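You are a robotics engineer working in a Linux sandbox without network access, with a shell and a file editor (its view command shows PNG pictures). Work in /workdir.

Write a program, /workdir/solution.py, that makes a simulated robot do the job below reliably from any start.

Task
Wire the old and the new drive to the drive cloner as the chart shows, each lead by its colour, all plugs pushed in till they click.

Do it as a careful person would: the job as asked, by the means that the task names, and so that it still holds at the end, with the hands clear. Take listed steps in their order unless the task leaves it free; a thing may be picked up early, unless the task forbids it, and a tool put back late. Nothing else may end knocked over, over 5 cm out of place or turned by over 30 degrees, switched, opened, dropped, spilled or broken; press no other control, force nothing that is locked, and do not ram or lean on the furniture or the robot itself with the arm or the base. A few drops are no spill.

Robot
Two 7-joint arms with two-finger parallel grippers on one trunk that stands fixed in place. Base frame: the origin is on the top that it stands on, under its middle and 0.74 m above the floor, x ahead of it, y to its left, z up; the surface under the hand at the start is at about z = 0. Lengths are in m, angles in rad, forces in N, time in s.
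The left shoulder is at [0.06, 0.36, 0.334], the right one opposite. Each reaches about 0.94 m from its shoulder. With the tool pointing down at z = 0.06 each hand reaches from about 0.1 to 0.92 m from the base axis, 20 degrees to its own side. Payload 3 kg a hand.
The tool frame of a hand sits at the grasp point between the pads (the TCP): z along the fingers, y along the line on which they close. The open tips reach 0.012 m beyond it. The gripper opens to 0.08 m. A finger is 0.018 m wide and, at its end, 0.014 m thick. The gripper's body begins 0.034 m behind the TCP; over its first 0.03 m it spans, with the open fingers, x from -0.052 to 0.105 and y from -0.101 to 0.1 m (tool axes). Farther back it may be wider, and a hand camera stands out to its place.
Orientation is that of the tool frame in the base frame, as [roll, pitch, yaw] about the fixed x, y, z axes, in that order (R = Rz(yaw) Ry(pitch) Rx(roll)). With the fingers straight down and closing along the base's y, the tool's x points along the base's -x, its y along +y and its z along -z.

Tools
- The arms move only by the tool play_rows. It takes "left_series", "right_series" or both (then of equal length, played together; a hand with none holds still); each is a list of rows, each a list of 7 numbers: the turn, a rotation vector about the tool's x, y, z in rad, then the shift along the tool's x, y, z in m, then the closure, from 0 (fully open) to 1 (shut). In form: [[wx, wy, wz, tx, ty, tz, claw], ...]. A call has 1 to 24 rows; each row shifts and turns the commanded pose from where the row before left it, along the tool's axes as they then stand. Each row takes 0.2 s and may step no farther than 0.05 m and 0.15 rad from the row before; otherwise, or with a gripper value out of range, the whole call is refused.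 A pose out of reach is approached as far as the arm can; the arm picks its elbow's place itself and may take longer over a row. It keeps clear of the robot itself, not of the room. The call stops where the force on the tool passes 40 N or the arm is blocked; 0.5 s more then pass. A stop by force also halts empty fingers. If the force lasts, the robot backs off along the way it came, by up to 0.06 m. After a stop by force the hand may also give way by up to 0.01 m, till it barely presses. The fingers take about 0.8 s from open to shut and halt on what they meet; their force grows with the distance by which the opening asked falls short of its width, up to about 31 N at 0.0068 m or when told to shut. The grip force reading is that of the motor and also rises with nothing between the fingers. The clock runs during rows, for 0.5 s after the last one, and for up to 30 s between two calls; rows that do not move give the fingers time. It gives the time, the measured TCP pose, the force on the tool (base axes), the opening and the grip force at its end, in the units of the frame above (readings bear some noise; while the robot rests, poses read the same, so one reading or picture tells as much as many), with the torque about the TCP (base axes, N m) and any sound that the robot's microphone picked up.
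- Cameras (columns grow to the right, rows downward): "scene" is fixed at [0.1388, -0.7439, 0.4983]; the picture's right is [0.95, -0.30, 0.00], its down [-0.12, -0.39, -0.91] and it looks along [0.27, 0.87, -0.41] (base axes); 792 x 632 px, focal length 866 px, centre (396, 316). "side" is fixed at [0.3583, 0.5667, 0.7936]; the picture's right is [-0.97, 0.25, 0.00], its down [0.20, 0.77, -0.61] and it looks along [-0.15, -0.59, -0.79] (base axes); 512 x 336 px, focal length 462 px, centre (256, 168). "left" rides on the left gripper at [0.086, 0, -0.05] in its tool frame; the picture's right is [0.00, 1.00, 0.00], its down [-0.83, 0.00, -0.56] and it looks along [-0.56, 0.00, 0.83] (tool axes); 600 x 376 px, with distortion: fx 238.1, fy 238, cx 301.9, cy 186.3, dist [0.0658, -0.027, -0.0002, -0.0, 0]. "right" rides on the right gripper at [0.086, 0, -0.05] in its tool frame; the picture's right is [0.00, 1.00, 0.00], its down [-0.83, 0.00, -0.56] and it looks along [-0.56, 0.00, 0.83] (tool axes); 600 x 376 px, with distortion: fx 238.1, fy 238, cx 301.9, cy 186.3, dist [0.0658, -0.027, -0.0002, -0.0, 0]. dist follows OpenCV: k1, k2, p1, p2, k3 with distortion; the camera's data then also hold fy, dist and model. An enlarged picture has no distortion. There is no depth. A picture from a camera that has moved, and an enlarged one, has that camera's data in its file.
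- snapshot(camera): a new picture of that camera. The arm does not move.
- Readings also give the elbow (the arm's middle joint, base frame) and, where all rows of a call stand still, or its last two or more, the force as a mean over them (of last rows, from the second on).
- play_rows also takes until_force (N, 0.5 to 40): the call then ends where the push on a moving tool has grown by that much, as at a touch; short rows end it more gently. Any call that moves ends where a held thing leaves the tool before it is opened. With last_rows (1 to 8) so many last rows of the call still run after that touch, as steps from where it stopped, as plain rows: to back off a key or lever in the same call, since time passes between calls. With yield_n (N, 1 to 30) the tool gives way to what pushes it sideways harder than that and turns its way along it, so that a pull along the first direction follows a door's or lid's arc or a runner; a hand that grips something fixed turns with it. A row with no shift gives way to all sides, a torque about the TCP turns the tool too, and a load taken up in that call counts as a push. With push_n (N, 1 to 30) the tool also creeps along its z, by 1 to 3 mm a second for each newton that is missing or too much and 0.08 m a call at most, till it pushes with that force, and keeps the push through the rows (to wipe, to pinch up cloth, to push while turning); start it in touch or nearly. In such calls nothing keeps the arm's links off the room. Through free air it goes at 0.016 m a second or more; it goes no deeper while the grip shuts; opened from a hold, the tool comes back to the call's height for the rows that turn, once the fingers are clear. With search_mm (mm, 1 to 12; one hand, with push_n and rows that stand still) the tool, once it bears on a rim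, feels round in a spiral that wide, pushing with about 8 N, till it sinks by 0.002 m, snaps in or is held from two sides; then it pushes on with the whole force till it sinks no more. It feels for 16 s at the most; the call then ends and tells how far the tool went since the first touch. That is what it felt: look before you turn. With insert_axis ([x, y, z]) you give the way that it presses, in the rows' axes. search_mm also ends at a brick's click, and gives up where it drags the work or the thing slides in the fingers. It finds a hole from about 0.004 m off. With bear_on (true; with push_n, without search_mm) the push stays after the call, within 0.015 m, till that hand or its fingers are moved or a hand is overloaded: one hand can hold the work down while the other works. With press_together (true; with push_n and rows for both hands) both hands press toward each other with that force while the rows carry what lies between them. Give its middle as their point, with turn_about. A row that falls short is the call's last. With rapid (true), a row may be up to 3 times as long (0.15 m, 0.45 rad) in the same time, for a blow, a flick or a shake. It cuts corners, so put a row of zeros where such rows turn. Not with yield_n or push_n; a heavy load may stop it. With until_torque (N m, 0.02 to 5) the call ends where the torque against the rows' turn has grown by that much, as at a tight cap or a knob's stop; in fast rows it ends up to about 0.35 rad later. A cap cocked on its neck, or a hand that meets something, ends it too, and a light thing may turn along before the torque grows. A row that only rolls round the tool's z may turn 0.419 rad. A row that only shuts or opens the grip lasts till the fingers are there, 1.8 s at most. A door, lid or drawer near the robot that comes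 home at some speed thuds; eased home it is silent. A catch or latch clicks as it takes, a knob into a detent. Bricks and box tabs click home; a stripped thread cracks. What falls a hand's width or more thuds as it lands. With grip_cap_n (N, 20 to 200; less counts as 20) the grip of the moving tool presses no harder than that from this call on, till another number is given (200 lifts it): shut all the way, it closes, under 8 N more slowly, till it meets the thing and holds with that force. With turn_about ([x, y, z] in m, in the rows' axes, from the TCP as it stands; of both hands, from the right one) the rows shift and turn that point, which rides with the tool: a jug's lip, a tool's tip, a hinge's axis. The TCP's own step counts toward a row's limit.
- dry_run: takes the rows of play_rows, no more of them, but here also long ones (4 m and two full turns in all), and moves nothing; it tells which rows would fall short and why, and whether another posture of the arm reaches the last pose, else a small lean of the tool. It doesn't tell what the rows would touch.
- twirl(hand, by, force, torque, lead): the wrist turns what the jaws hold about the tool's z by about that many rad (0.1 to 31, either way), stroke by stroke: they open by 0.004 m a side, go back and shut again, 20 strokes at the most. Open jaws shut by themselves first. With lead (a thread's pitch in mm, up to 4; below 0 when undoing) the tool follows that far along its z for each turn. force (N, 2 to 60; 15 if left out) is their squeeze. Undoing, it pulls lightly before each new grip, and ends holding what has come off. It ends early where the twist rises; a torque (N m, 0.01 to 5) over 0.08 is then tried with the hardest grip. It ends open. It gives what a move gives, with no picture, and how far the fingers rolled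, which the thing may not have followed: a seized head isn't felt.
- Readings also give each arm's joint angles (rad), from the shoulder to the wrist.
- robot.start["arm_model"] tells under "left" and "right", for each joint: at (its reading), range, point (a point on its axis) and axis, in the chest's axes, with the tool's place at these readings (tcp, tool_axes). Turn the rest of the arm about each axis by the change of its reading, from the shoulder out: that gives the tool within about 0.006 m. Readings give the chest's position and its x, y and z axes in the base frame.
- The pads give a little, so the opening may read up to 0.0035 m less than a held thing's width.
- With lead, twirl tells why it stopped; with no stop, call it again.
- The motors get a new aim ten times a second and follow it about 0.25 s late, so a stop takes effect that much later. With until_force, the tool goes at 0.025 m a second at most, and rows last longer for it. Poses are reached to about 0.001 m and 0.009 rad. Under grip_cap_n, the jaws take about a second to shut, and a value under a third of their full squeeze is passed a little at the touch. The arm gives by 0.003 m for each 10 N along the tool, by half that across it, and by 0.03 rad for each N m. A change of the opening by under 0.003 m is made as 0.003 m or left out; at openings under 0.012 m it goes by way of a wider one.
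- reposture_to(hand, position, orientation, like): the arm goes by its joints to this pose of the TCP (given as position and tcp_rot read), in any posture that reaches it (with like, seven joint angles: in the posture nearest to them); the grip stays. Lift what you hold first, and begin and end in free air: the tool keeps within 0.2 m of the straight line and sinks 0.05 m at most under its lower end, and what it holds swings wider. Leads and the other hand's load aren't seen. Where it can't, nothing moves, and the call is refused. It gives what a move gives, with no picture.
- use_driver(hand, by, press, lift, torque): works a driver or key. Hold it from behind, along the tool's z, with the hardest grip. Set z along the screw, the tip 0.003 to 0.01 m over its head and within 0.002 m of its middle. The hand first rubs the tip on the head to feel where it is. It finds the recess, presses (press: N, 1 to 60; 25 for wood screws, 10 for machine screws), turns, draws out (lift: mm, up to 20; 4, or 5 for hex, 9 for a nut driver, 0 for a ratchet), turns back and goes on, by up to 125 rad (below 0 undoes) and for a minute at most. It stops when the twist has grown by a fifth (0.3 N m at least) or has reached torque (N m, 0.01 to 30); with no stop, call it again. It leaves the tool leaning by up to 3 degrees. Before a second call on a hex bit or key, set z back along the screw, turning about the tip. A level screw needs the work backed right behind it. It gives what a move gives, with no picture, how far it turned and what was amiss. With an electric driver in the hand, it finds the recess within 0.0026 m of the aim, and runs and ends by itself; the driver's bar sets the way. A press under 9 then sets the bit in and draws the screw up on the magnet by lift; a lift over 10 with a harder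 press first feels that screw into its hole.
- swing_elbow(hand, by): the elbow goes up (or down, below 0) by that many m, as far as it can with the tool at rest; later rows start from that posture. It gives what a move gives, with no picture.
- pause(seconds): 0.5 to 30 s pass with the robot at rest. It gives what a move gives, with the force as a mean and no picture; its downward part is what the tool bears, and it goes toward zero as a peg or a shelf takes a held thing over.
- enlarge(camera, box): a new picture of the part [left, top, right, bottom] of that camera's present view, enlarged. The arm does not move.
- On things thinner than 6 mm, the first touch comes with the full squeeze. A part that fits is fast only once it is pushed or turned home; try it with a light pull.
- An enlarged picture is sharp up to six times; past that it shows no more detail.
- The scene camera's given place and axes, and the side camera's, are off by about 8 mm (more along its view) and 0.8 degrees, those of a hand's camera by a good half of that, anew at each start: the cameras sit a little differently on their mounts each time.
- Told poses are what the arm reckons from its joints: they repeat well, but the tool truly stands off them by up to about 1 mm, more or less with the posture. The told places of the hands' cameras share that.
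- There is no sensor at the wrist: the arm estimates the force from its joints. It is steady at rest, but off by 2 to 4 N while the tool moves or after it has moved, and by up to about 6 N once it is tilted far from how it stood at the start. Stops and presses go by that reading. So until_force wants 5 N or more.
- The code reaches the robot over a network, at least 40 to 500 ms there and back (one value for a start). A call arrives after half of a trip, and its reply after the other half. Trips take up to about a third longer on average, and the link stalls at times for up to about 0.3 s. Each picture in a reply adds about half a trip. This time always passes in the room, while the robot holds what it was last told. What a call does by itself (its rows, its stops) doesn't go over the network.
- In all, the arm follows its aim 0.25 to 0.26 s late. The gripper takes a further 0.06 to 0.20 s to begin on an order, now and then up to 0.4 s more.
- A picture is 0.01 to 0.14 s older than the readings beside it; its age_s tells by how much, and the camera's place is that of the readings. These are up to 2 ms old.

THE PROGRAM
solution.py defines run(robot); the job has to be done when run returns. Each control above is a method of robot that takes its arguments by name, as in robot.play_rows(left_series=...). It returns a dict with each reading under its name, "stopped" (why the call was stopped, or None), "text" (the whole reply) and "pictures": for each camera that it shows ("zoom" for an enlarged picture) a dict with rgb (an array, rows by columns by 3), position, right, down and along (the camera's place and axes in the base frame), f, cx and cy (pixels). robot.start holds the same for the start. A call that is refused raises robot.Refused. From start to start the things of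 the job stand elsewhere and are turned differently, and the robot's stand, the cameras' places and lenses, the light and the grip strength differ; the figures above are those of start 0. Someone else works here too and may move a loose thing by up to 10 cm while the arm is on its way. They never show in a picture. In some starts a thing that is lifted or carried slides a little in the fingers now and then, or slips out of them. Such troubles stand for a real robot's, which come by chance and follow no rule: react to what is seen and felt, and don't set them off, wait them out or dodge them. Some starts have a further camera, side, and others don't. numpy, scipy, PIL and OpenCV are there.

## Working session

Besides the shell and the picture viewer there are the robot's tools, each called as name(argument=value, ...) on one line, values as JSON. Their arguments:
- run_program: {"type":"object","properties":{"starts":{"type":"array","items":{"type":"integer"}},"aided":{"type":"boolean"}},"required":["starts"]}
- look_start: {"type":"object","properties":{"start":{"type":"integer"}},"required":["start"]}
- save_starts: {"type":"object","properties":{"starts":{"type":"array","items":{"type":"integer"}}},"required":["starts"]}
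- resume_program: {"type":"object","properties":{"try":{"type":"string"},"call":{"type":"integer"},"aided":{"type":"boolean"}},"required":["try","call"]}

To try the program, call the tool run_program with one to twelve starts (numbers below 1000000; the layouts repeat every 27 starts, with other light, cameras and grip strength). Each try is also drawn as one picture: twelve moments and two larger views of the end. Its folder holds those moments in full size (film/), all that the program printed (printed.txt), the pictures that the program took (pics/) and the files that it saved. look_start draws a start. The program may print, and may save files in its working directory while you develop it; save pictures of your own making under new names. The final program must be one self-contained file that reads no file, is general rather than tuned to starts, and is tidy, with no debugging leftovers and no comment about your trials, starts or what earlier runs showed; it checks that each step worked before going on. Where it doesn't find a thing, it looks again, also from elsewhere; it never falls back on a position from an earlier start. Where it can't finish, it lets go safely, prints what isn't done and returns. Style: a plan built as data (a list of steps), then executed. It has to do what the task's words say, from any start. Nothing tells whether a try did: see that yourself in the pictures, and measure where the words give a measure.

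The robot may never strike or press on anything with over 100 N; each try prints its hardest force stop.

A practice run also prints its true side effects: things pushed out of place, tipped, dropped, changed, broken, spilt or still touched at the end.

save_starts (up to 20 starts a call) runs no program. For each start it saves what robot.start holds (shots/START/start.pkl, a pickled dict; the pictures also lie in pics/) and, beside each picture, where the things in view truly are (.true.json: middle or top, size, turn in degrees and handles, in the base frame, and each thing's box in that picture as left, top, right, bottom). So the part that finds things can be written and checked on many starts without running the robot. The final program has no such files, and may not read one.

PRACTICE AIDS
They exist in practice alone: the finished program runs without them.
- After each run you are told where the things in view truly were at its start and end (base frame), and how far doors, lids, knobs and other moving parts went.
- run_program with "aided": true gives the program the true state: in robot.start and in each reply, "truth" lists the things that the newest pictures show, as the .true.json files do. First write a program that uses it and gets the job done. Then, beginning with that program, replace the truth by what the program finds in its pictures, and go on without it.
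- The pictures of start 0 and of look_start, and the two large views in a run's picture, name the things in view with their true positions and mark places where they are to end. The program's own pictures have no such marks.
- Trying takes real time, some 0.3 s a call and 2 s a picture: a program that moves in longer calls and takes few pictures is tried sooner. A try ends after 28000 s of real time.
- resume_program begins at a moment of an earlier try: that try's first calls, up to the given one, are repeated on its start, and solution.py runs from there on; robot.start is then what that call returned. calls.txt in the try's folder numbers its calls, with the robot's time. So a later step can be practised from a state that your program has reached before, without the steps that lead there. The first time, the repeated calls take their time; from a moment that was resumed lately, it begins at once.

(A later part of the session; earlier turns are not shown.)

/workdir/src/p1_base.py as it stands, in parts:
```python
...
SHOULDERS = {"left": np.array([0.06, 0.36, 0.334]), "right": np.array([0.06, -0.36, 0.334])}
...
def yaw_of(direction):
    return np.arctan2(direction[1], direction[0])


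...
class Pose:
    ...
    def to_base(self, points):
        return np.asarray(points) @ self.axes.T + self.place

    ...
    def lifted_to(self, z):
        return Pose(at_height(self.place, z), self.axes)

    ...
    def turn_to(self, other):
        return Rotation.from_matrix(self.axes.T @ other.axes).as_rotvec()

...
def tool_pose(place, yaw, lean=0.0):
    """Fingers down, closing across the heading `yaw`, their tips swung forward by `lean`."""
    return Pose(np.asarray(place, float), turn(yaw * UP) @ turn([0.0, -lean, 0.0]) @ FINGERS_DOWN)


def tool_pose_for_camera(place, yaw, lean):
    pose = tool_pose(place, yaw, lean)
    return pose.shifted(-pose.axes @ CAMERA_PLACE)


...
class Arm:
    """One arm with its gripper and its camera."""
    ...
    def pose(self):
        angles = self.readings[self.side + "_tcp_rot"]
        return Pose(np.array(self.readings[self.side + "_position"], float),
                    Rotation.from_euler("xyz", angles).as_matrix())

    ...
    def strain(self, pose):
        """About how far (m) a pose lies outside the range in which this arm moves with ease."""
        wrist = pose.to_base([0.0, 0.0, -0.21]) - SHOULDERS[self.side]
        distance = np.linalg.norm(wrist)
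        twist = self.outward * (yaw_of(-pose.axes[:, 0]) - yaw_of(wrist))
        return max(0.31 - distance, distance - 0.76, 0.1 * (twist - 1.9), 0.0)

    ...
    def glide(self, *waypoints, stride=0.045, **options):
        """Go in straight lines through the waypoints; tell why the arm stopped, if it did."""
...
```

run_program(starts=[0,13])

```text
start 0: the program ran to its end; ended at 582 s after 481 calls; force stops 0; side effects: none; picture: runs/008_start0/film.png
truly, at the start (base frame, m): yellow power lead middle [0.168, 0.071, 0.004]; yellow plug middle [0.258, 0.12, 0.005], turned -87.0 degrees; yellow plug middle [0.263, 0.03, 0.005], turned -88.0 degrees; red data lead middle [0.192, 0.187, 0.003]; red plug middle [0.269, 0.256, 0.005], turned -74.0 degrees; red plug middle [0.294, 0.169, 0.005], turned -74.0 degrees; blue data lead middle [0.168, -0.1, 0.003]; blue plug middle [0.269, -0.084, 0.005], turned -107.0 degrees; blue plug middle [0.243, -0.17, 0.005], turned -107.0 degrees; green power lead middle [0.227, 0.046, 0.003]; green plug middle [0.333, 0.056, 0.005], turned -111.0 degrees; green plug middle [0.294, -0.027, 0.005], turned -107.0 degrees; wiring chart middle [0.599, -0.019, 0.133], turned -90.0 degrees
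truly, at the end (base frame, m): yellow power lead middle [0.168, 0.071, 0.004]; yellow plug middle [0.258, 0.12, 0.005], turned -87.0 degrees; yellow plug middle [0.263, 0.03, 0.005], turned -88.0 degrees; red data lead middle [0.192, 0.187, 0.003]; red plug middle [0.269, 0.256, 0.005], turned -74.0 degrees; red plug middle [0.294, 0.169, 0.005], turned -74.0 degrees; blue data lead middle [0.168, -0.1, 0.003]; blue plug middle [0.269, -0.084, 0.005], turned -107.0 degrees; blue plug middle [0.243, -0.17, 0.005], turned -107.0 degrees; green power lead middle [0.227, 0.046, 0.003]; green plug middle [0.333, 0.056, 0.005], turned -111.0 degrees; green plug middle [0.294, -0.027, 0.005], turned -107.0 degrees; thumb nut middle [0.185, -0.696, 0.102], turned -90.0 degrees; fan guard middle [0.165, -0.676, 0.091], turned -90.0 degrees; new filter middle [0.165, -0.676, 0.083], turned -90.0 degrees; leaflet middle [0.444, -0.7, 0.133], turned -90.0 degrees
d's second end: the right arm does not reach [0.211 0.231 0.275].
Trying to plug in the yellow lead's first end: the right arm does not reach [0.271 0.201 0.245].
Trying to plug in the yellow lead's first end: the right arm does not reach [0.237 0.151 0.231].
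Trying to plug in the yellow lead's first end: the right arm does not reach [0.211 0.231 0.275].
Trying to plug in the yellow lead's first end: the right arm does not reach [0.271 0.201 0.245].
Trying to plug in the yellow lead's first end: the right arm does not reach [0.237 0.151 0.231].
Trying to plug in the yellow lead's first end: the right arm does not reach [0.211 0.231 0.275].
Trying to plug in the yellow lead's second end: the right arm does not reach [0.271 0.201 0.245].
Trying to plug in the yellow lead's second end: the right arm does not reach [0.237 0.151 0.231].
Trying to plug in the yellow lead's second end: the right arm does not reach [0.211 0.231 0.275].
Trying to plug in the yellow lead's second end: the right arm does not reach [0.271 0.201 0.245].
Trying to plug in the yellow lead's second end: the right arm does not reach [0.237 0.151 0.231].
Trying to plug in the yellow lead's second end: the right arm does not reach [0.211 0.231 0.275].
Trying to plug in the green lead's first end: the right arm does not reach [0.271 0.201 0.245].
Trying to plug in the green lead's first end: the right arm does not reach [0.237 0.151 0.231].
Trying to plug in the green lead's first end: the right arm does not reach [0.211 0.231 0.275].
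Trying to plug in the green lead's first end: the right arm does not reach [0.271 0.201 0.245].
Trying to plug in the green lead's first end: the right arm does not reach [0.237 0.151 0.231].
Trying to plug in the green lead's first end: the right arm does not reach [0.211 0.231 0.275].
Trying to plug in the green lead's second end: the right arm does not reach [0.271 0.201 0.245].
Trying to plug in the green lead's second end: the right arm does not reach [0.237 0.151 0.231].
Trying to plug in the green lead's second end: the right arm does not reach [0.211 0.231 0.275].
Trying to plug in the green lead's second end: the right arm does not reach [0.271 0.201 0.245].
Trying to plug in the green lead's second end: the right arm does not reach [0.237 0.151 0.231].
Trying to plug in the green lead's second end: the right arm does not reach [0.211 0.231 0.275].
Not done: no plug sits in port 1, port 2, port 3, port 4, port 5, port 6, port 7, port 8 (from the left).

start 13: the program ran to its end; ended at 683 s after 599 calls; force stops 0; side effects: none; picture: runs/008_start13/film.png
truly, at the start (base frame, m): yellow power lead middle [0.296, 0.076, 0.008]; yellow plug middle [0.387, 0.115, 0.005], turned -88.0 degrees; yellow plug middle [0.383, 0.025, 0.005], turned -90.0 degrees; red data lead middle [0.293, 0.287, 0.003]; red plug middle [0.39, 0.321, 0.005], turned -96.0 degrees; red plug middle [0.38, 0.231, 0.005], turned -96.0 degrees; blue data lead middle [0.19, -0.027, 0.003]; blue plug middle [0.283, -0.028, 0.005], turned -122.0 degrees; blue plug middle [0.258, -0.116, 0.005], turned -125.0 degrees; green power lead middle [0.22, 0.071, 0.003]; green plug middle [0.318, 0.108, 0.005], turned -90.0 degrees; green plug middle [0.307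, 0.022, 0.005], turned -93.0 degrees; wiring chart middle [0.644, 0.05, 0.133], turned -90.0 degrees
truly, at the end (base frame, m): yellow power lead middle [0.229, 0.246, 0.009]; yellow plug middle [0.322, 0.224, 0.005], turned -118.0 degrees; yellow plug middle [0.302, 0.2, 0.009], turned -98.0 degrees; red data lead middle [0.323, 0.176, 0.027]; red plug middle [0.402, 0.28, 0.036], turned -88.0 degrees; red plug middle [0.402, 0.075, 0.036], turned -90.0 degrees; blue data lead middle [0.324, -0.077, 0.026]; blue plug middle [0.402, 0.025, 0.036], turned -90.0 degrees; blue plug middle [0.402, -0.18, 0.036], turned -91.0 degrees; green power lead middle [0.204, 0.082, 0.003]; green plug middle [0.267, 0.19, 0.005], turned -50.0 degrees; green plug middle [0.307, 0.022, 0.005], turned -93.0 degrees; thumb nut middle [0.235, -0.646, 0.102], turned -90.0 degrees; fan guard middle [0.215, -0.626, 0.091], turned -90.0 degrees; new filter middle [0.215, -0.626, 0.083], turned -90.0 degrees; new fan middle [0.215, -0.626, 0.069], turned -90.0 degrees
: the left arm does not reach [0.443 0.27  0.224].
Trying to plug in the yellow lead's first end: the left arm does not reach [0.411 0.32  0.207].
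Trying to plug in the yellow lead's first end: the left arm does not reach [0.387 0.24  0.249].
Trying to plug in the yellow lead's second end: the left arm does not reach [0.443 0.27  0.224].
Trying to plug in the yellow lead's second end: the left arm does not reach [0.411 0.32  0.207].
Trying to plug in the yellow lead's second end: the left arm does not reach [0.387 0.24  0.249].
Trying to plug in the yellow lead's second end: the left arm does not reach [0.443 0.27  0.224].
Trying to plug in the yellow lead's second end: the left arm does not reach [0.411 0.32  0.207].
Trying to plug in the yellow lead's second end: the left arm does not reach [0.387 0.24  0.249].
Trying to plug in the green lead's first end: the left arm does not reach [0.443 0.27  0.224].
Trying to plug in the green lead's first end: the left arm does not reach [0.411 0.32  0.207].
Trying to plug in the green lead's first end: the left arm does not reach [0.387 0.24  0.249].
Trying to plug in the green lead's first end: the left arm does not reach [0.443 0.27  0.224].
Trying to plug in the green lead's first end: the left arm does not reach [0.411 0.32  0.207].
Trying to plug in the green lead's first end: the left arm does not reach [0.387 0.24  0.249].
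Trying to plug in the green lead's second end: the left arm does not reach [0.443 0.27  0.224].
Trying to plug in the green lead's second end: the left arm does not reach [0.411 0.32  0.207].
Trying to plug in the green lead's second end: the left arm does not reach [0.387 0.24  0.249].
Trying to plug in the green lead's second end: the left arm does not reach [0.443 0.27  0.224].
Trying to plug in the green lead's second end: the left arm does not reach [0.411 0.32  0.207].
Trying to plug in the green lead's second end: the left arm does not reach [0.387 0.24  0.249].
Trying to check all plugs: the left arm does not reach [0.398 0.075 0.085].
Trying to check all plugs: the left arm does not reach [0.398 0.025 0.085].
Trying to check all plugs: the left arm does not reach [0.398 0.075 0.085].
Trying to clear the hands: the left arm does not reach [0.3  0.68 0.38].
Trying to clear the hands: the left arm does not reach [0.3  0.68 0.38].
Trying to clear the hands: the left arm does not reach [0.3  0.68 0.38].
Not done: no plug sits in port 1, port 2, port 3, port 6, port 7 (from the left).
```

```bash
cd /workdir; head -20 runs/008_start0/log.txt | cut -c1-330; echo; grep -v '\]        ' runs/008_start13/log.txt | head -120 | cut -c1-260
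```

```text
[15 t=26] ports left mount [-0.6, 3.8, 4.9, -3.3, -3.3, -2.0] [[364.6, 230.6, 36.3], [364.7, 170.7, 36.2], [364.8, 72.6, 36.2], [364.7, 25.6, 36.2], [364.7, -24.4, 36.3], [364.8, -71.4, 36.1], [364.8, -169.4, 36.1], [364.5, -229.4, 36.4]]
[28 t=51] ports right mount [3.1, 6.6, 2.5, 0.5, 3.1, 2.8] [[364.3, 230.7, 36.5], [364.5, 170.8, 36.3], [364.6, 72.7, 36.1], [364.6, 25.6, 36.1], [364.6, -24.4, 36.1], [364.5, -71.4, 36.1], [364.5, -169.4, 36.0], [364.4, -229.4, 36.1]]
[31 t=56] wiring ['red', 'yellow', 'yellow', 'red', 'blue', 'green', 'green', 'blue']
[39 t=68] survey right [33, 35, 37, 39]
[39 t=68]        red [293.6, 170.0, 6.3] yaw 16 pitch 0 roll 1 m0.99
[39 t=68]        red [268.5, 256.5, 6.2] yaw 16 pitch 0 roll -4 m0.99
[39 t=68]        yellow [262.3, 31.0, 6.2] yaw 2 pitch -1 roll 1 m0.97
[39 t=68]        yellow [257.9, 121.0, 6.2] yaw 4 pitch -0 roll -0 m0.97
[39 t=68]        green [293.5, -26.0, 5.9] yaw -17 pitch 1 roll 4 m0.99
[39 t=68]        green [332.8, 56.7, 6.1] yaw -21 pitch 1 roll -5 m0.98
[39 t=68]        blue [269.1, -82.7, 5.7] yaw -17 pitch -0 roll 6 m0.99
[39 t=68]        blue [242.8, -169.0, 5.6] yaw -17 pitch 1 roll -1 m0.95
[39 t=68] order ('red', 'blue', 'yellow', 'green')
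[39 t=68] == connect red 1 attempt 0
[47 t=80] survey right [41, 43, 45, 47]
[47 t=80]        red [268.4, 256.6, 6.0] yaw 16 pitch 0 roll -4 m1.00
[47 t=80]        red [293.5, 170.2, 6.0] yaw 16 pitch 1 roll 4 m0.99
[47 t=80]        yellow [257.7, 121.0, 5.8] yaw 3 pitch -0 roll -1 m0.98
[47 t=80]        yellow [262.0, 31.0, 5.9] yaw 1 pitch -1 roll 1 m0.98
[47 t=80]        green [332.6, 56.8, 5.6] yaw -21 pitch 1 roll -4 m0.99

[15 t=22] ports left mount [0.2, -4.7, -1.6, -7.5, -8.1, -6.0] [[414.5, 280.2, 35.7], [414.6, 220.2, 35.6], [414.3, 122.0, 35.7], [414.2, 75.0, 35.9], [414.0, 25.0, 36.0], [413.9, -21.9, 36.0], [413.8, -119.7, 36.1], [413.7, -179.7, 36.1]]
[28 t=40] ports right mount [-5.2, 3.9, -1.2, 2.8, -3.6, 1.5] [[414.1, 280.3, 36.4], [414.1, 220.3, 36.4], [414.1, 122.2, 36.5], [414.0, 75.2, 36.6], [414.0, 25.3, 36.6], [414.2, -21.7, 36.5], [414.3, -119.6, 36.5], [414.2, -179.6, 36.6]]
[31 t=44] wiring ['red', 'yellow', 'yellow', 'red', 'blue', 'green', 'green', 'blue']
[39 t=54] survey right [33, 35, 37, 39]
[39 t=54] order ('red', 'blue', 'yellow', 'green')
[39 t=54] == connect red 1 attempt 0
[47 t=62] survey right [41, 43, 45, 47]
[47 t=62] DRAW to [280.1, 326.4, 13.5] yaw -1 lean -0
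[47 t=62] take right red [389.7, 320.8, 5.8] yaw -6 pitch -0 roll -2 m1.00 tool [340.1, 326.4, 12.5] yaw -7 lean -0 clash 0.0 cost 0.8 slack 0.030 strain 0.000
[49 t=68]   fit 49 red [388.4, 321.1, 6.4] yaw -7 pitch 1 roll -1 m1.00 moved [-1.3, 0.1, 0.6]
[51 t=73]   play right {'until_force': 7} -> stopped in row 5 (right hand): the force on the tool changed by as much as was asked; the commanded pose now lies on the row's line, as far along as the tool got None [338.5, 326.8, 12.6] F [-0.5, -0.7, 1.6] w 0.016
[52 t=74]   took w 0.0025 [338.5, 326.8, 12.6] yaw -7 lean -0 [1.072, 1.059, 0.155, 1.262, -0.18, 0.836, 1.398]
[54 t=77]   play right {'until_force': 7} -> None None [280.6, 326.3, 15.4] F [-0.9, 0.6, 0.6] w 0.0025 []
[56 t=80]   let go [280.1, 326.3, 83.6] yaw -1 lean -0
[64 t=90] survey right [58, 60, 62, 64]
[64 t=90] PLUG into 0
[64 t=90] take right red [335.9, 327.2, 5.2] yaw 4 pitch -0 roll -3 m0.98 tool [332.9, 327.0, 13.7] yaw 4 lean 2 clash 0.0 cost 0.0 slack 0.000 strain 0.000
[66 t=96]   fit 66 red [335.1, 327.5, 5.7] yaw 4 pitch 1 roll -1 m1.00 moved [-0.8, 0.3, 0.5]
[69 t=101]   play right {'until_force': 7} -> None None [332.1, 327.4, 13.8] F [0.5, -0.5, 1.0] w 0.0279 []
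[70 t=102]   took w 0.0161 [332.1, 327.4, 13.6] yaw 4 lean 1 [0.85, 1.119, 0.492, 1.269, -0.609, 0.888, 1.419]
[73 t=105]   fit 73 red [383.1, 280.3, 35.7] yaw 0 pitch -1 roll -1 m0.90 moved [0.3, 0.1, -0.4]
[73 t=105]   hold [-3.0, 0.1, 8.4] pitch -1.6 rim [0.0, -0.0, 0.0]
[75 t=113]   play right {'push_n': 28, 'search_mm': 4} -> stopped in row 5 (right hand): it sank and bears again, or is held from two sides; the commanded pose is now the measured one snap [398.8, 280.7, 45.7] F [-1.8, -1.5, 1.1] w 0.0161 [[0.0067, -0.0003, 0.
[75 t=113]   pushed True short [0.5, 0.5, 0.8]
[77 t=116]   let go [398.1, 280.5, 84.2] yaw 0 lean -1
[78 t=116]   fit 78 red [400.5, 280.6, 38.3] yaw 0 pitch -2 roll -0 m1.00 moved [-0.7, 0.3, 1.9]
[78 t=116] == connect red 2 attempt 0
[86 t=124] survey right [80, 82, 84, 86]
[86 t=124] DRAW to [302.3, 223.8, 13.5] yaw -15 lean -0
[86 t=124] take right red [376.4, 230.5, 5.8] yaw 16 pitch -1 roll 8 m1.00 tool [352.3, 223.8, 12.5] yaw 0 lean -0 clash 0.0 cost 0.4 slack 0.005 strain 0.000
[88 t=129]   fit 88 red [375.3, 230.8, 5.9] yaw 16 pitch 1 roll 1 m1.00 moved [-1.0, 0.6, -0.0]
[90 t=133]   play right {'until_force': 7} -> stopped in row 5 (right hand): the force on the tool changed by as much as was asked; the commanded pose now lies on the row's line, as far along as the tool got None [350.6, 224.1, 12.7] F [-0.4, -0.4, 1.5] w 0.01
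[91 t=134]   took w 0.0063 [350.7, 224.1, 12.7] yaw -0 lean 0 [0.668, 0.885, 0.471, 1.73, -0.6, 0.674, 1.471]
[93 t=137]   play right {'until_force': 7} -> None None [302.3, 224.1, 14.0] F [-0.4, 0.3, 0.3] w 0.0063 []
[95 t=140]   let go [302.0, 224.0, 85.0] yaw -16 lean 0
[103 t=148] survey right [97, 99, 101, 103]
[103 t=148] PLUG into 3
[103 t=148] take right red [333.2, 210.8, 5.3] yaw -18 pitch 1 roll 3 m0.97 tool [330.4, 211.7, 13.8] yaw -18 lean 2 clash 0.0 cost 0.0 slack 0.000 strain 0.000
[105 t=155]   fit 105 red [332.4, 211.1, 6.0] yaw -18 pitch 0 roll -0 m1.00 moved [-0.8, 0.1, 0.7]
[107 t=158]   play right {'until_force': 7} -> None None [330.1, 211.9, 14.0] F [-0.4, -0.6, -0.1] w 0.0276 []
[108 t=160]   took w 0.0161 [329.7, 212.0, 13.8] yaw -18 lean 2 [0.716, 0.824, 0.429, 1.82, -0.614, 0.628, 1.84]
[112 t=164]   fit 112 red [382.6, 75.4, 34.1] yaw -0 pitch 8 roll -1 m1.00 moved [1.5, 0.3, -2.2]
[112 t=164]   hold [-4.0, 0.3, 10.1] pitch 6.8 rim [0.0, 0.2, 0.1]
[115 t=171]   play right {'push_n': 28, 'search_mm': 4} -> stopped in row 5 (right hand): it sank and bears again, or is held from two sides; the commanded pose is now the measured one snap [399.5, 75.1, 46.0] F [-2.2, -0.6, 1.5] w 0.0161 [[0.0084, -0.0002, -0
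[115 t=171]   pushed True short [1.9, 0.0, -1.0]
[117 t=174]   let go [399.0, 75.5, 85.3] yaw 0 lean -3
[118 t=174]   fit 118 red [400.7, 75.3, 37.4] yaw -0 pitch -0 roll 0 m1.00 moved [-0.3, 0.1, 0.8]
[118 t=174] == connect blue 1 attempt 0
[126 t=182] survey right [120, 122, 124, 126]
[126 t=182] PLUG into 7
[126 t=182] take right blue [257.2, -115.5, 5.7] yaw -34 pitch 0 roll 4 m0.97 tool [254.8, -113.8, 14.2] yaw -34 lean 2 clash 0.0 cost 0.0 slack 0.000 strain 0.000
[128 t=187]   fit 128 blue [256.7, -115.1, 4.7] yaw -35 pitch 0 roll -1 m1.00 moved [-0.6, -0.1, -1.1]
[131 t=191]   play right {'until_force': 7} -> None None [254.4, -113.9, 14.7] F [-1.4, -0.1, 0.3] w 0.0281 []
[132 t=192]   took w 0.0161 [254.3, -113.9, 14.8] yaw -34 lean 2 [-1.176, -0.48, 2.445, 2.751, 1.48, 0.271, 0.449]
[137 t=197]   fit 137 blue [383.1, -180.0, 35.4] yaw -0 pitch 0 roll -0 m1.00 moved [0.4, 0.2, -0.6]
[137 t=197]   hold [-2.8, 0.2, 10.8] pitch -1.4 rim [0.0, 0.4, -0.7]
[141 t=204]   play right {'push_n': 28, 'search_mm': 4} -> stopped in row 5 (right hand): it sank and bears again, or is held from two sides; the commanded pose is now the measured one snap [399.4, -179.4, 46.5] F [-3.2, 0.0, 0.8] w 0.0161 [[0.0057, 0.0, 0.000
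[141 t=204]   pushed True short [0.9, 0.0, -0.1]
[143 t=206]   let go [399.5, -179.7, 84.9] yaw 0 lean -0
[144 t=206]   fit 144 blue [401.0, -179.4, 37.4] yaw 0 pitch -1 roll -0 m1.00 moved [-0.2, 0.2, 0.8]
[144 t=206] == connect blue 2 attempt 0
[152 t=214] survey right [146, 148, 150, 152]
[152 t=214] PLUG into 4
[152 t=214] take right blue [299.5, -27.6, 5.2] yaw 50 pitch 0 roll -3 m0.97 tool [297.6, -29.9, 13.7] yaw 50 lean 2 clash 0.0 cost 0.0 slack 0.000 strain 0.000
[154 t=220]   fit 154 blue [299.0, -27.1, 4.8] yaw 50 pitch 1 roll -0 m1.00 moved [0.0, 0.8, -0.4]
[157 t=224]   play right {'until_force': 7} -> None None [296.8, -29.2, 13.6] F [-1.2, 0.3, -0.2] w 0.0279 []
[158 t=225]   took w 0.0161 [296.9, -29.3, 13.5] yaw 50 lean 2 [-1.33, -0.548, 2.513, 2.541, 1.223, 0.312, -0.819]
[161 t=229]   fit 161 blue [382.5, 24.8, 36.3] yaw 0 pitch -0 roll 0 m0.95 moved [0.6, 0.3, -0.5]
[161 t=229]   hold [-3.3, 0.3, 9.3] pitch -1.8 rim [-0.0, 0.4, -1.0]
[163 t=234]   play right {'push_n': 28, 'search_mm': 4} -> stopped in row 5 (right hand): it sank and bears again, or is held from two sides; the commanded pose is now the measured one snap [398.4, 25.7, 45.0] F [-1.2, 0.3, 0.3] w 0.0161 [[0.0066, -0.0002, 0.0
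[163 t=234]   pushed True short [0.7, 0.3, 0.1]
[165 t=237]   let go [397.8, 25.3, 85.5] yaw 0 lean 0
[166 t=237]   fit 166 blue [400.0, 25.6, 37.5] yaw 0 pitch -2 roll 0 m1.00 moved [-1.0, 0.4, 0.9]
[166 t=237] == connect yellow 1 attempt 0
[174 t=245] survey right [168, 170, 172, 174]
[174 t=245] DRAW to [310.3, 175.8, 13.5] yaw -1 lean -0
[174 t=245] take right yellow [385.1, 115.1, 6.2] yaw 2 pitch 3 roll -7 m0.98 tool [350.3, 115.8, 12.5] yaw 1 lean -0 clash 0.0 cost 0.6 slack 0.015 strain 0.000
[176 t=250]   fit 176 yellow [384.4, 115.3, 6.0] yaw 2 pitch 1 roll -1 m1.00 moved [-0.8, 0.3, -0.1]
[178 t=254]   play right {'until_force': 7} -> None None [349.1, 116.6, 12.1] F [-1.5, -0.5, 2.9] w 0.0156 []
[179 t=255]   took w 0.0025 [349.1, 117.0, 12.1] yaw 1 lean -0 [-1.208, -0.939, 2.272, 2.047, 1.133, 0.75, 0.304]
[181 t=258]   play right {'until_force': 7} -> None None [310.1, 175.6, 14.1] F [0.1, -0.3, -0.6] w 0.0025 []
[183 t=261]   let go [309.7, 175.5, 84.3] yaw -2 lean -0
[191 t=268] survey right [185, 187, 189, 191]
[191 t=268] DRAW to [314.0, 171.2, 13.5] yaw -5 lean -0
[191 t=268] take right yellow [347.5, 179.7, 5.1] yaw 20 pitch 0 roll -2 m0.97 tool [324.0, 171.2, 12.5] yaw 16 lean -0 clash 0.0 cost 0.1 slack 0.005 strain 0.000
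[193 t=274]   fit 193 yellow [347.1, 180.0, 6.3] yaw 20 pitch -0 roll 0 m1.00 moved [-0.2, 0.4, 1.2]
[195 t=278]   play right {'until_force': 7} -> stopped in row 5 (right hand): the force on the tool changed by as much as was asked; the commanded pose now lies on the row's line, as far along as the tool got None [323.6, 172.1, 12.7] F [-0.5, 0.3, 1.9] w 0.01
[196 t=279]   took w 0.0063 [323.6, 172.1, 12.7] yaw 16 lean -0 [0.449, 0.846, 0.646, 1.948, -0.846, 0.646, 1.374]
[198 t=282]   play right {'until_force': 7} -> None None [314.3, 171.4, 14.3] F [-0.1, -0.5, 0.2] w 0.0063 []
[200 t=285]   let go [314.4, 170.8, 85.2] yaw -5 lean 0
[208 t=292] survey right [202, 204, 206, 208]
[208 t=292] DRAW to [318.7, 165.8, 13.5] yaw -6 lean -0
[208 t=292] take right yellow [342.7, 172.6, 5.1] yaw 16 pitch -0 roll -1 m0.98 tool [318.7, 165.8, 12.5] yaw 11 lean -0 clash 0.0 cost 0.1 slack 0.005 strain 0.000
[210 t=298]   fit 210 yellow [341.9, 172.7, 6.2] yaw 16 pitch -0 roll 0 m1.00 moved [-0.8, 0.3, 1.1]
[212 t=302]   play right {'until_force': 7} -> stopped in row 5 (right hand): the force on the tool changed by as much as was asked; the commanded pose now lies on the row's line, as far along as the tool got None [316.5, 165.6, 12.6] F [-1.2, -0.4, 1.2] w 0.0
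[213 t=303]   took w 0.0061 [316.6, 165.6, 12.6] yaw 10 lean 0 [0.415, 0.848, 0.679, 1.977, -0.897, 0.648, 1.506]
[215 t=306]   play right {'until_force': 7} -> None None [319.0, 166.0, 14.2] F [-0.7, -0.2, 0.9] w 0.0061 []
[217 t=309]   let go [318.7, 165.5, 85.3] yaw -6 lean -0
[225 t=317] survey right [219, 221, 223, 225]
[225 t=317] DRAW to [313.6, 176.5, 13.5] yaw -5 lean -0
[225 t=317] take right yellow [348.1, 166.5, 4.9] yaw 12 pitch 0 roll -2 m0.98 tool [323.6, 161.5, 12.5] yaw 7 lean -0 clash 0.0 cost 0.1 slack 0.005 strain 0.000
[227 t=324]   fit 227 yellow [347.3, 166.6, 6.0] yaw 12 pitch 0 roll 0 m1.00 moved [-0.8, 0.2, 1.2]
[229 t=328]   play right {'until_force': 7} -> stopped in row 5 (right hand): the force on the tool changed by as much as was asked; the commanded pose now lies on the row's line, as far along as the tool got None [322.6, 161.7, 12.8] F [-1.4, 1.0, 1.2] w 0.01
[230 t=329]   took w 0.0063 [322.7, 161.6, 12.9] yaw 7 lean 0 [0.372, 0.866, 0.71, 1.977, -0.937, 0.667, 1.571]
[232 t=332]   play right {'until_force': 7} -> None None [313.6, 177.0, 13.9] F [-0.9, -1.1, 0.3] w 0.0063 []
[234 t=334]   let go [313.2, 176.7, 84.9] yaw -5 lean -0
[234 t=334] SETBACK in connect_end the yellow plug is still hard to get at
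[234 t=334]   let go [313.2, 176.7, 84.9] yaw -5 lean -0
[234 t=334] == connect yellow 1 attempt 1
[242 t=342] survey right [236, 238, 240, 242]
[242 t=342] DRAW to [318.2, 171.2, 13.5] yaw -4 lean -0
[242 t=342] take right yellow [342.2, 178.1, 5.3] yaw 16 pitch 0 roll -1 m0.97 tool [318.2, 171.2, 12.5] yaw 12 lean -0 clash 0.0 cost 0.1 slack 0.005 strain 0.000
[244 t=349]   fit 244 yellow [341.7, 178.1, 6.1] yaw 17 pitch -0 roll 0 m1.00 moved [-0.5, 0.1, 0.8]
[246 t=352]   play right {'until_force': 7} -> None None [317.9, 171.7, 12.8] F [-0.5, 0.5, 2.9] w 0.0158 []
[247 t=354]   took w 0.0063 [317.9, 171.4, 12.7] yaw 12 lean -0 [0.344, 0.916, 0.77, 1.944, -0.997, 0.719, 1.52]
[249 t=357]   play right {'until_force': 7} -> None None [317.5, 171.4, 15.4] F [0.0, 0.0, 1.1] w 0.0063 []
[251 t=360]   let go [317.9, 170.8, 84.7] yaw -5 lean -0
[259 t=367] survey right [253, 255, 257, 259]
[259 t=367] DRAW to [311.6, 181.3, 13.5] yaw -4 lean -0
[259 t=367] take right yellow [345.9, 172.1, 5.6] yaw 14 pitch 0 roll -1 m0.99 tool [321.6, 166.3, 12.5] yaw 10 lean -0 clash 0.0 cost 0.1 slack 0.005 strain 0.000
```

View /workdir/runs/008_start13/film.png

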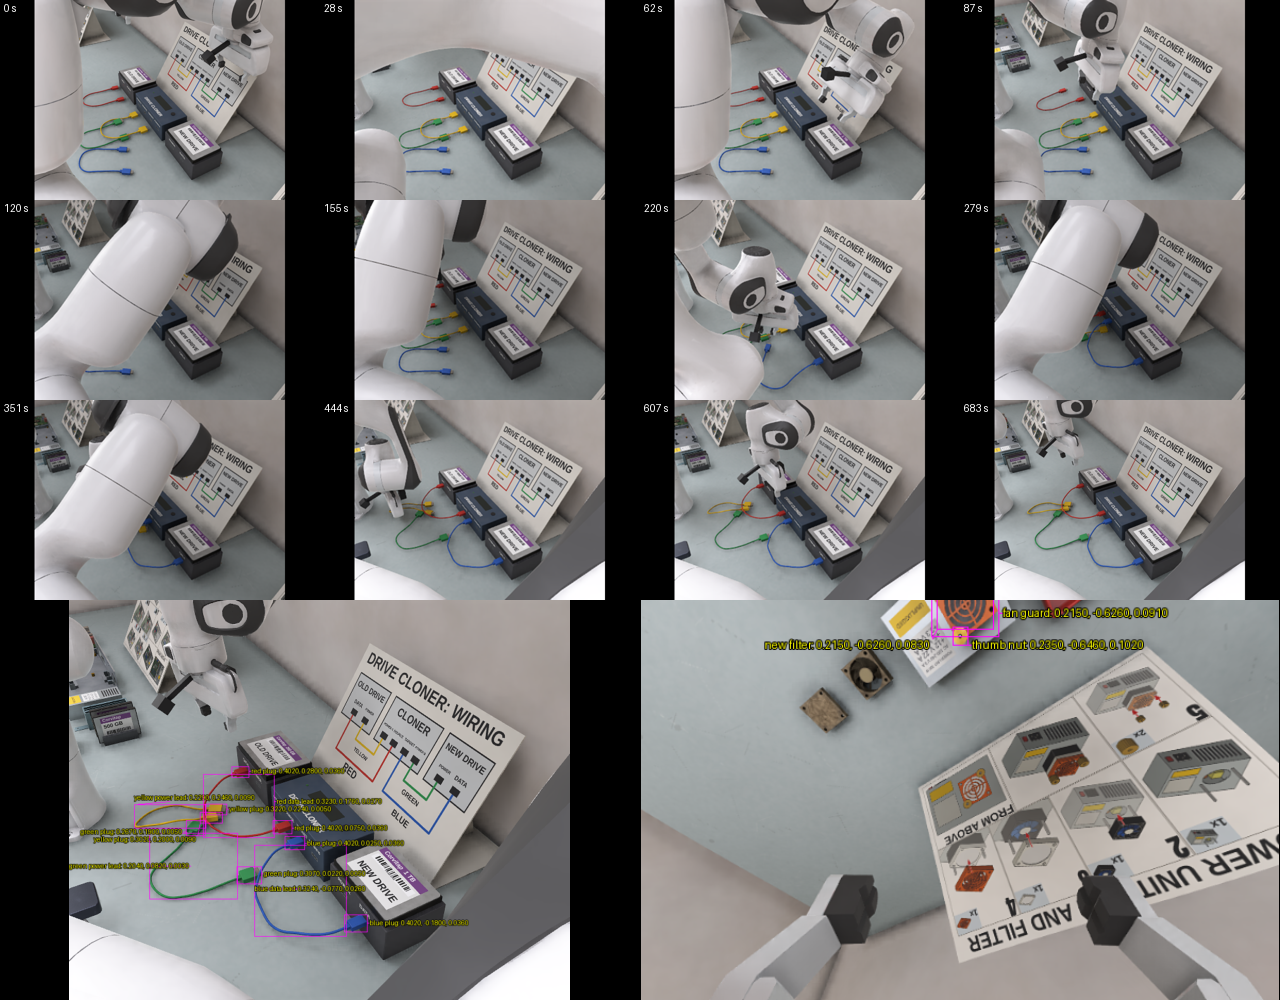

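```bash
cd /workdir && grep -v '\]        ' runs/008_start0/log.txt | sed -n 5,22p | cut -c1-300; echo; grep -n -m3 -B12 'does not reach' runs/008_start13/log.txt | grep -v '\]        ' | cut -c1-260; ls runs/008_start0 | head -8; sed -n 45,56p runs/008_start0/calls.txt | cut -c1-300
```

```text
[39 t=68] order ('red', 'blue', 'yellow', 'green')
[39 t=68] == connect red 1 attempt 0
[47 t=80] survey right [41, 43, 45, 47]
[47 t=80] PLUG into 0
[47 t=80] take right red [268.4, 256.6, 6.0] yaw 16 pitch 0 roll -4 m1.00 tool [265.5, 255.7, 14.5] yaw 16 lean 2 clash 0.0 cost 0.0 slack 0.000 strain 0.000
[50 t=89] SETBACK in take the right arm does not reach [0.268 0.257 0.085]
[50 t=89]   let go [307.2, 105.6, 165.1] yaw 12 lean -12
[50 t=89] == connect red 1 attempt 1
[53 t=93] SETBACK in survey the right arm does not reach [0.237 0.151 0.231]
[53 t=93]   let go [304.7, 106.9, 167.9] yaw 11 lean -12
[53 t=93] == connect red 1 attempt 2
[56 t=97] SETBACK in survey the right arm does not reach [0.211 0.231 0.275]
[56 t=97]   let go [304.3, 108.1, 170.9] yaw 10 lean -12
[56 t=97] == connect red 1 attempt 3
[59 t=100] SETBACK in survey the right arm does not reach [0.271 0.201 0.245]
[59 t=100]   let go [306.5, 109.5, 172.6] yaw 10 lean -12
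[59 t=100] == connect red 1 attempt 4
[62 t=104] SETBACK in survey the right arm does not reach [0.237 0.151 0.231]

258-[301 t=29] DRAW to [192.2, 235.2, 13.5] yaw 0 lean -0
259-[301 t=29] take left yellow [369.5, 43.3, 6.2] yaw -38 pitch 3 roll 0 m0.94 tool [272.2, 130.2, 12.5] yaw -71 lean -0 clash 0.3 cost 3.2 slack 0.115 strain 0.000
260-[303 t=433]   fit 303 yellow [369.0, 44.3, 6.3] yaw -38 pitch -0 roll 0 m1.00 moved [-1.0, 0.5, 0.2]
261-[305 t=437]   play left {'until_force': 7} -> None None [271.8, 131.4, 12.2] F [-1.7, 0.4, 4.6] w 0.0158 []
262-[306 t=438]   took w 0.0027 [271.8, 131.4, 12.2] yaw -71 lean 0 [0.824, 0.318, -0.082, 2.909, -0.312, -0.091, -0.176]
263-[307 t=444]   play left {} -> None pop [192.1, 234.9, 24.4] F [-0.6, -1.9, 0.5] w 0.0027 []
264-[308 t=445]   play left {'until_force': 7} -> None None [191.7, 235.0, 14.6] F [-2.0, -1.6, 2.4] w 0.0027 []
265-[310 t=448]   let go [192.3, 235.4, 85.3] yaw 0 lean 0
266:[313 t=451] SETBACK in survey the left arm does not reach [0.443 0.27  0.224]
267-[313 t=451]   let go [258.5, 245.0, 121.5] yaw 0 lean -11
268-[313 t=451] == connect yellow 2 attempt 1
269:[316 t=453] SETBACK in survey the left arm does not reach [0.411 0.32  0.207]
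270-[316 t=453]   let go [262.1, 247.7, 124.0] yaw 0 lean -10
271-[316 t=453] == connect yellow 2 attempt 2
272:[319 t=455] SETBACK in survey the left arm does not reach [0.387 0.24  0.249]
calls.txt
film
film.png
log.txt
pics
printed.txt
s0039.pkl
s0047.pkl
45 78.4 s enlarge
46 80.5 s play_rows
47 81.0 s enlarge
48 86.8 s play_rows
49 88.0 s play_rows
50 89.1 s play_rows
51 90.8 s play_rows
52 91.9 s play_rows
53 93.0 s play_rows
54 94.9 s play_rows
55 96.0 s play_rows
56 97.1 s play_rows
```

```bash
cd /workdir && cat > dev/x1.py <<'EOF'

def run(robot):
    print(robot.start.keys())
    r=robot.pause(seconds=0.5)
    print(r['text'])
    robot.start=dict(r,pictures={'left':None,'right':None})
    a=Arm(robot,'right'); a.claw=0.6
    real=robot.play_rows
    def fake(**k):
        print(robot.dry_run(**k)['text']); r=real(**k); print(r['text'][:900]); return r
    class R: play_rows=staticmethod(fake)
    a.robot=R
    a.glide(tool_pose([0.268,0.257,0.14],0.28,0.03),tool_pose([0.268,0.257,0.085],0.28,0.03))
EOF
cat src/p1_base.py dev/x1.py > solution.py
```

```text
(no output)
```

resume_program(try="008_start0", call=47)

```text
start 0: the program ran to its end; ended at 87 s after 3 calls; force stops 0; side effects: none; picture: runs/009_start0/film.png
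truly, at the start (base frame, m): yellow power lead middle [0.168, 0.071, 0.004]; yellow plug middle [0.258, 0.12, 0.005], turned -87.0 degrees; yellow plug middle [0.263, 0.03, 0.005], turned -88.0 degrees; red data lead middle [0.192, 0.187, 0.003]; red plug middle [0.269, 0.256, 0.005], turned -74.0 degrees; red plug middle [0.294, 0.169, 0.005], turned -74.0 degrees; blue data lead middle [0.168, -0.1, 0.003]; blue plug middle [0.269, -0.084, 0.005], turned -107.0 degrees; blue plug middle [0.243, -0.17, 0.005], turned -107.0 degrees; green power lead middle [0.227, 0.046, 0.003]; green plug middle [0.333, 0.056, 0.005], turned -111.0 degrees; green plug middle [0.294, -0.027, 0.005], turned -107.0 degrees; wiring chart middle [0.599, -0.019, 0.133], turned -90.0 degrees
truly, at the end (base frame, m): yellow power lead middle [0.168, 0.071, 0.004]; yellow plug middle [0.258, 0.12, 0.005], turned -87.0 degrees; yellow plug middle [0.263, 0.03, 0.005], turned -88.0 degrees; red data lead middle [0.192, 0.187, 0.003]; red plug middle [0.269, 0.256, 0.005], turned -74.0 degrees; red plug middle [0.294, 0.169, 0.005], turned -74.0 degrees; blue data lead middle [0.168, -0.1, 0.003]; blue plug middle [0.269, -0.084, 0.005], turned -107.0 degrees; blue plug middle [0.243, -0.17, 0.005], turned -107.0 degrees; green power lead middle [0.227, 0.046, 0.003]; green plug middle [0.333, 0.056, 0.005], turned -111.0 degrees; green plug middle [0.294, -0.027, 0.005], turned -107.0 degrees; wiring chart middle [0.599, -0.019, 0.133], turned -90.0 degrees
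dict_keys(['stopped', 'text', 'clock', 'left_position', 'left_tcp_rot', 'left_contact_force', 'left_ft_torque', 'left_width', 'left_grip_force', 'left_joint angles', 'left_elbow', 'right_position', 'right_tcp_rot', 'right_contact_force', 'right_ft_torque', 'right_width', 'right_grip_force', 'right_joint angles', 'right_elbow', 'chest position', 'chest axes', '1.02 times; it has an f, cx and cy of its own', 'pictures', 'arm_model'])
clock: 82.6
left_position: [0.299, 0.6794, 0.3822]
left_tcp_rot: [3.14, 0.002, -2.541]
left_contact_force: [-1.1, -1.3, 0.7]
left_mean force: [-1.09, -1.31, 0.69]
left_ft_torque: [0.12, -0.19, -0.01]
left_width: 0.08
left_grip_force: 0.0
left_joint angles: [-0.244, -0.602, -0.583, 2.423, -0.335, 1.255, -0.031]
left_elbow: [-0.07, 0.3749, 0.6332]
right_position: [0.394, -0.2187, 0.2234]
right_tcp_rot: [-3.14, -0.756, 3.141]
right_contact_force: [1.4, -1.7, 0.4]
right_mean force: [1.35, -1.67, 0.41]
right_ft_torque: [0.18, -0.07, -0.23]
right_width: 0.08
right_grip_force: 0.1
right_joint angles: [2.03, -0.379, -1.7, 2.299, -0.068, 1.504, 0.489]
right_elbow: [0.1889, -0.4369, 0.6239]
chest position: [0.0001, 0.0003, 0.3339]
chest axes: [[1.0, 0.0, 0.0], [0.0, 1.0, 0.0], [0.0, 0.0, 1.0]]
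right hand would fall short: row 9, 10, 11, 12 (row 9: joint 1 at its end (1 is at the shoulder); short by 0.034 m and 0.052 rad; another posture of the arm reaches the last pose)
clock: 86.5
left_position: [0.2989, 0.6795, 0.3823]
left_tcp_rot: [3.14, 0.002, -2.539]
left_contact_force: [0.3, -0.4, -1.1]
left_ft_torque: [-0.04, 0.15, 0.01]
left_width: 0.08
left_grip_force: 0.1
left_joint angles: [-0.244, -0.602, -0.583, 2.423, -0.335, 1.255, -0.031]
left_elbow: [-0.0701, 0.3739, 0.633]
right_position: [0.3072, 0.1056, 0.1671]
right_tcp_rot: [3.116, -0.222, -2.939]
right_contact_force: [2.0, 0.5, 1.4]
right_ft_torque: [-0.11, 0.06, 0.06]
right_width: 0.0322
right_grip_force: 0.1
right_joint angles: [2.859, -1.244, -1.634, 2.112, -1.091, 1.33, 1.539]
right_elbow: [0.372, -0.365, 0.43]
right hand out of reach, approached as far as the arm can: row 9 (row 9: joint 1 at its end (1 is at the shoulder); short by 0.034 m and 0.052 rad)
right joints allow a turn about the tool's z of: [0.524, -5.236]
chest position: [0.0001, 0.0003, 0.3339]
chest axes: [[1.0, 0.0, 0.0], [0
```

```bash
cd /workdir && cat > dev/x1.py <<'EOF'

def run(robot):
    robot.start=dict(robot.start,pictures={'left':None,'right':None})
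    a=Arm(robot,'right'); t=robot.start['clock']
    poses=[tool_pose_for_camera([0.365-d,-u,0.32],0,l) for u,d,l in [(0.22, 0.0, -0.75), (0.08, 0.16, -0.32), (-0.06, 0.0, -0.75), (-0.2, 0.16, -0.32)]]
    poses+=[tool_pose([0.268,0.257,0.14],0.28,0.03),tool_pose([0.25,-0.1,0.14],-0.6,0.03),tool_pose([0.18,-0.07,0.14],0.5,0.03),tool_pose([0.16,0.05,0.14],0.0,0.03),tool_pose([0.34,-0.3,0.14],1.2,0.0),tool_pose([0.3,-0.3,0.14],-1.2,0.0),tool_pose([0.3,-0.68,0.38],-0.6)]
    for k,p in enumerate(poses):
        az=yaw_of(p.to_base([0,0,-0.21])-SHOULDERS['right']); o=a.outward
        like=[-o*az,0.2,0,2.2,0,0.8,o*(yaw_of(-p.axes[:,0])-az)]
        try: r=robot.reposture_to(hand='right',position=p.place.tolist(),orientation=Rotation.from_matrix(p.axes).as_euler('xyz').tolist(),like=[float(x) for x in like])
        except robot.Refused as e: print(k,'REFUSED',e); continue
        a.readings=r
        print(k,'dt %.1f'%(r['clock']-t),r['stopped'],((a.pose.place-p.place)*1000).round(1),np.degrees(a.pose.turn_to(p)).round(1),r['right_joint angles'],r['right_elbow'],'strain %.3f'%a.strain(p)); t=r['clock']
        if k==0: print(r['text'][-300:])
        if 4<=k<=9:
            a.glide(p.lifted_to(0.04)); print('     down',((a.pose.place-p.lifted_to(0.04).place)*1000).round(1),a.readings['right_joint angles'],[l for l in a.readings['text'].split('\n') if 'reach' in l]); a.glide(p); t=a.readings['clock']
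EOF
cat src/p1_base.py dev/x1.py > solution.py
```

```text
(no output)
```

resume_program(try="008_start0", call=47)

```text
start 0: the program ran to its end; ended at 137 s after 21 calls; force stops 1, the hardest at 275 N; side effects: none; picture: runs/010_start0/film.png
truly, at the start (base frame, m): yellow power lead middle [0.168, 0.071, 0.004]; yellow plug middle [0.258, 0.12, 0.005], turned -87.0 degrees; yellow plug middle [0.263, 0.03, 0.005], turned -88.0 degrees; red data lead middle [0.192, 0.187, 0.003]; red plug middle [0.269, 0.256, 0.005], turned -74.0 degrees; red plug middle [0.294, 0.169, 0.005], turned -74.0 degrees; blue data lead middle [0.168, -0.1, 0.003]; blue plug middle [0.269, -0.084, 0.005], turned -107.0 degrees; blue plug middle [0.243, -0.17, 0.005], turned -107.0 degrees; green power lead middle [0.227, 0.046, 0.003]; green plug middle [0.333, 0.056, 0.005], turned -111.0 degrees; green plug middle [0.294, -0.027, 0.005], turned -107.0 degrees; wiring chart middle [0.599, -0.019, 0.133], turned -90.0 degrees
truly, at the end (base frame, m): yellow power lead middle [0.168, 0.071, 0.004]; yellow plug middle [0.258, 0.12, 0.005], turned -87.0 degrees; yellow plug middle [0.263, 0.03, 0.005], turned -88.0 degrees; red data lead middle [0.192, 0.187, 0.003]; red plug middle [0.269, 0.256, 0.005], turned -74.0 degrees; red plug middle [0.294, 0.169, 0.005], turned -74.0 degrees; blue data lead middle [0.168, -0.1, 0.003]; blue plug middle [0.269, -0.084, 0.005], turned -107.0 degrees; blue plug middle [0.243, -0.17, 0.005], turned -107.0 degrees; green power lead middle [0.227, 0.046, 0.003]; green plug middle [0.333, 0.056, 0.005], turned -111.0 degrees; green plug middle [0.294, -0.027, 0.005], turned -107.0 degrees; thumb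 nut middle [0.185, -0.696, 0.102], turned -90.0 degrees; fan guard middle [0.165, -0.676, 0.091], turned -90.0 degrees; new filter middle [0.165, -0.676, 0.083], turned -90.0 degrees; leaflet middle [0.45, -0.724, 0.133], turned -92.0 degrees
0 dt 4.4 None [-0.9  0.6 -0.2] [-0.3 -0.1  0.1] [0.157, 0.054, 0.134, 2.297, 0.188, 1.524, 0.209] [0.156, -0.3341, 0.645] strain 0.000
-1.3, 2.1]
right_ft_torque: [0.34, -0.19, -0.06]
right_width: 0.08
right_grip_force: 0.0
right_joint angles: [0.157, 0.054, 0.134, 2.297, 0.188, 1.524, 0.209]
right_elbow: [0.156, -0.3341, 0.645]
chest position: [0.0001, 0.0003, 0.3339]
chest axes: [[1.0, 0.0, 0.0], [0.0, 1.0, 0.0], [0.0, 0.0, 1.0]]
1 dt 3.0 None [-0.1 -0.3 -0.3] [-0.  -0.2  0.3] [0.773, -0.351, 0.044, 2.655, 0.283, 1.08, 0.644] [0.0351, -0.3789, 0.6589] strain 0.000
2 dt 2.6 None [-0.1  0.4  0.2] [-0.1  0.2  0.2] [0.152, 0.508, 0.661, 1.803, 0.225, 1.463, 0.744] [0.261, -0.278, 0.578] strain 0.000
3 dt 2.4 None [-0.2 -0.1  0.1] [-0.2  0.2  0.2] [0.946, 0.319, 0.204, 1.866, 0.248, 1.112, 1.014] [0.1489, -0.207, 0.609] strain 0.000
4 REFUSED it found no way there; nothing moved
5 dt 3.3 None [ 1.2 -0.3  0.1] [0.2 0.1 0.1] [0.365, -0.321, 0.707, 2.958, 0.398, 0.463, 1.285] [0.0029, -0.3239, 0.6542] strain 0.000
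     down [-1.3  0.2 -0.4] [0.717, 0.202, 0.072, 2.885, -0.656, 0.065, 2.044] []
6 dt 3.0 None [ 0.  -0.1  0.1] [-0.1 -0.2 -0. ] [1.733, -0.351, -0.7, 2.983, -0.548, 0.471, 1.059] [0.12, -0.3999, 0.6519] strain 0.001
     down [ 0.5  0.1 -0.6] [1.517, 0.216, -0.115, 2.902, 0.806, -0.002, 0.103] []
7 dt 2.7 None [ 0.1  0.3 -0.3] [0.1 0.1 0. ] [1.459, 0.003, -0.126, 2.663, -0.065, 0.468, 1.393] [0.0791, -0.279, 0.65] strain 0.000
     down [ 0.2 -0.4  0.6] [1.428, 0.321, -0.084, 2.627, -0.012, 0.19, 1.361] []
8 dt 3.6 None [0.2 0.1 0.1] [-0.3 -0.2 -0. ] [0.859, -0.503, -0.885, 3.033, -0.763, 0.578, -0.483] [0.039, -0.4821, 0.636] strain 0.023
     down [ 0.1  0.2 33.1] [1.447, -0.08, -1.412, 3.033, -0.539, 0.145, -0.628] ['right hand out of reach, approached as far as the arm can: row 3 (row 3: joint 4 at its end (1 is at the shoulder); short by 0.033 m and 0.0 rad)']
9 dt 5.6 None [-0.1 -0.2  0.3] [ 0.2  0.1 -0. ] [1.888, -0.342, -1.435, 2.721, 2.475, -0.567, -0.894] [0.167, -0.4249, 0.636] strain 0.062
     down [1.4 0.2 4.7] [2.875, -0.311, -2.344, 2.826, 1.918, -0.237, -0.223] []
10 dt 5.7 None [-0.1  0.   0.4] [-0.  -0.3  0.2] [-0.944, -0.485, 0.016, 2.433, 0.007, 1.199, -0.337] [0.0167, -0.2989, 0.652] strain 0.000
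```

```bash
cd /workdir && cat runs/010_start0/printed.txt | head -8 | cut -c1-400; grep -v '\]        ' runs/008_start13/log.txt | sed -n 121,160p | cut -c1-200 | grep -v 'until_force\|let go\|fit'
```

```text
0 dt 4.4 None [-0.9  0.6 -0.2] [-0.3 -0.1  0.1] [0.157, 0.054, 0.134, 2.297, 0.188, 1.524, 0.209] [0.156, -0.3341, 0.645] strain 0.000
-1.3, 2.1]
right_ft_torque: [0.34, -0.19, -0.06]
right_width: 0.08
right_grip_force: 0.0
right_joint angles: [0.157, 0.054, 0.134, 2.297, 0.188, 1.524, 0.209]
right_elbow: [0.156, -0.3341, 0.645]
chest position: [0.0001, 0.0003, 0.3339]
[264 t=378]   took w 0.0063 [320.3, 166.1, 12.7] yaw 10 lean 0 [0.284, 0.946, 0.82, 1.955, -1.059, 0.744, 1.587]
[276 t=391] survey right [270, 272, 274, 276]
[276 t=391] PLUG into 1
[276 t=391] take right yellow [340.2, 181.9, 5.9] yaw 15 pitch 0 roll -1 m1.00 tool [335.4, 180.6, 14.4] yaw 15 lean 2 clash 0.0 cost 0.1 slack 0.000 strain 0.000
[282 t=402]   took w 0.0241 [334.1, 180.3, 15.0] yaw 14 lean 2 [0.262, 1.012, 0.873, 1.888, -1.138, 0.813, 1.532]
[285 t=405]   hold [-5.8, 0.2, 10.0] pitch -1.5 rim [0.0, 0.2, -0.0]
[289 t=412]   play right {'push_n': 28, 'search_mm': 4} -> stopped in row 5 (right hand): it sank and bears again, or is held from two sides; the commanded pose is now the measured one snap [395.9, 22
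[289 t=412]   pushed True short [0.4, 0.1, 0.4]
[292 t=414] == connect yellow 2 attempt 0
[300 t=422] survey right [294, 296, 298, 300]
[301 t=29] DRAW to [192.2, 235.2, 13.5] yaw 0 lean -0
[301 t=29] take left yellow [369.5, 43.3, 6.2] yaw -38 pitch 3 roll 0 m0.94 tool [272.2, 130.2, 12.5] yaw -71 lean -0 clash 0.3 cost 3.2 slack 0.115 strain 0.000
[306 t=438]   took w 0.0027 [271.8, 131.4, 12.2] yaw -71 lean 0 [0.824, 0.318, -0.082, 2.909, -0.312, -0.091, -0.176]
[307 t=444]   play left {} -> None pop [192.1, 234.9, 24.4] F [-0.6, -1.9, 0.5] w 0.0027 []
[313 t=451] SETBACK in survey the left arm does not reach [0.443 0.27  0.224]
[313 t=451] == connect yellow 2 attempt 1
[316 t=453] SETBACK in survey the left arm does not reach [0.411 0.32  0.207]
[316 t=453] == connect yellow 2 attempt 2
[319 t=455] SETBACK in survey the left arm does not reach [0.387 0.24  0.249]
[319 t=455] == connect yellow 2 attempt 3
[322 t=458] SETBACK in survey the left arm does not reach [0.443 0.27  0.224]
[322 t=458] == connect yellow 2 attempt 4
[325 t=460] SETBACK in survey the left arm does not reach [0.411 0.32  0.207]
```

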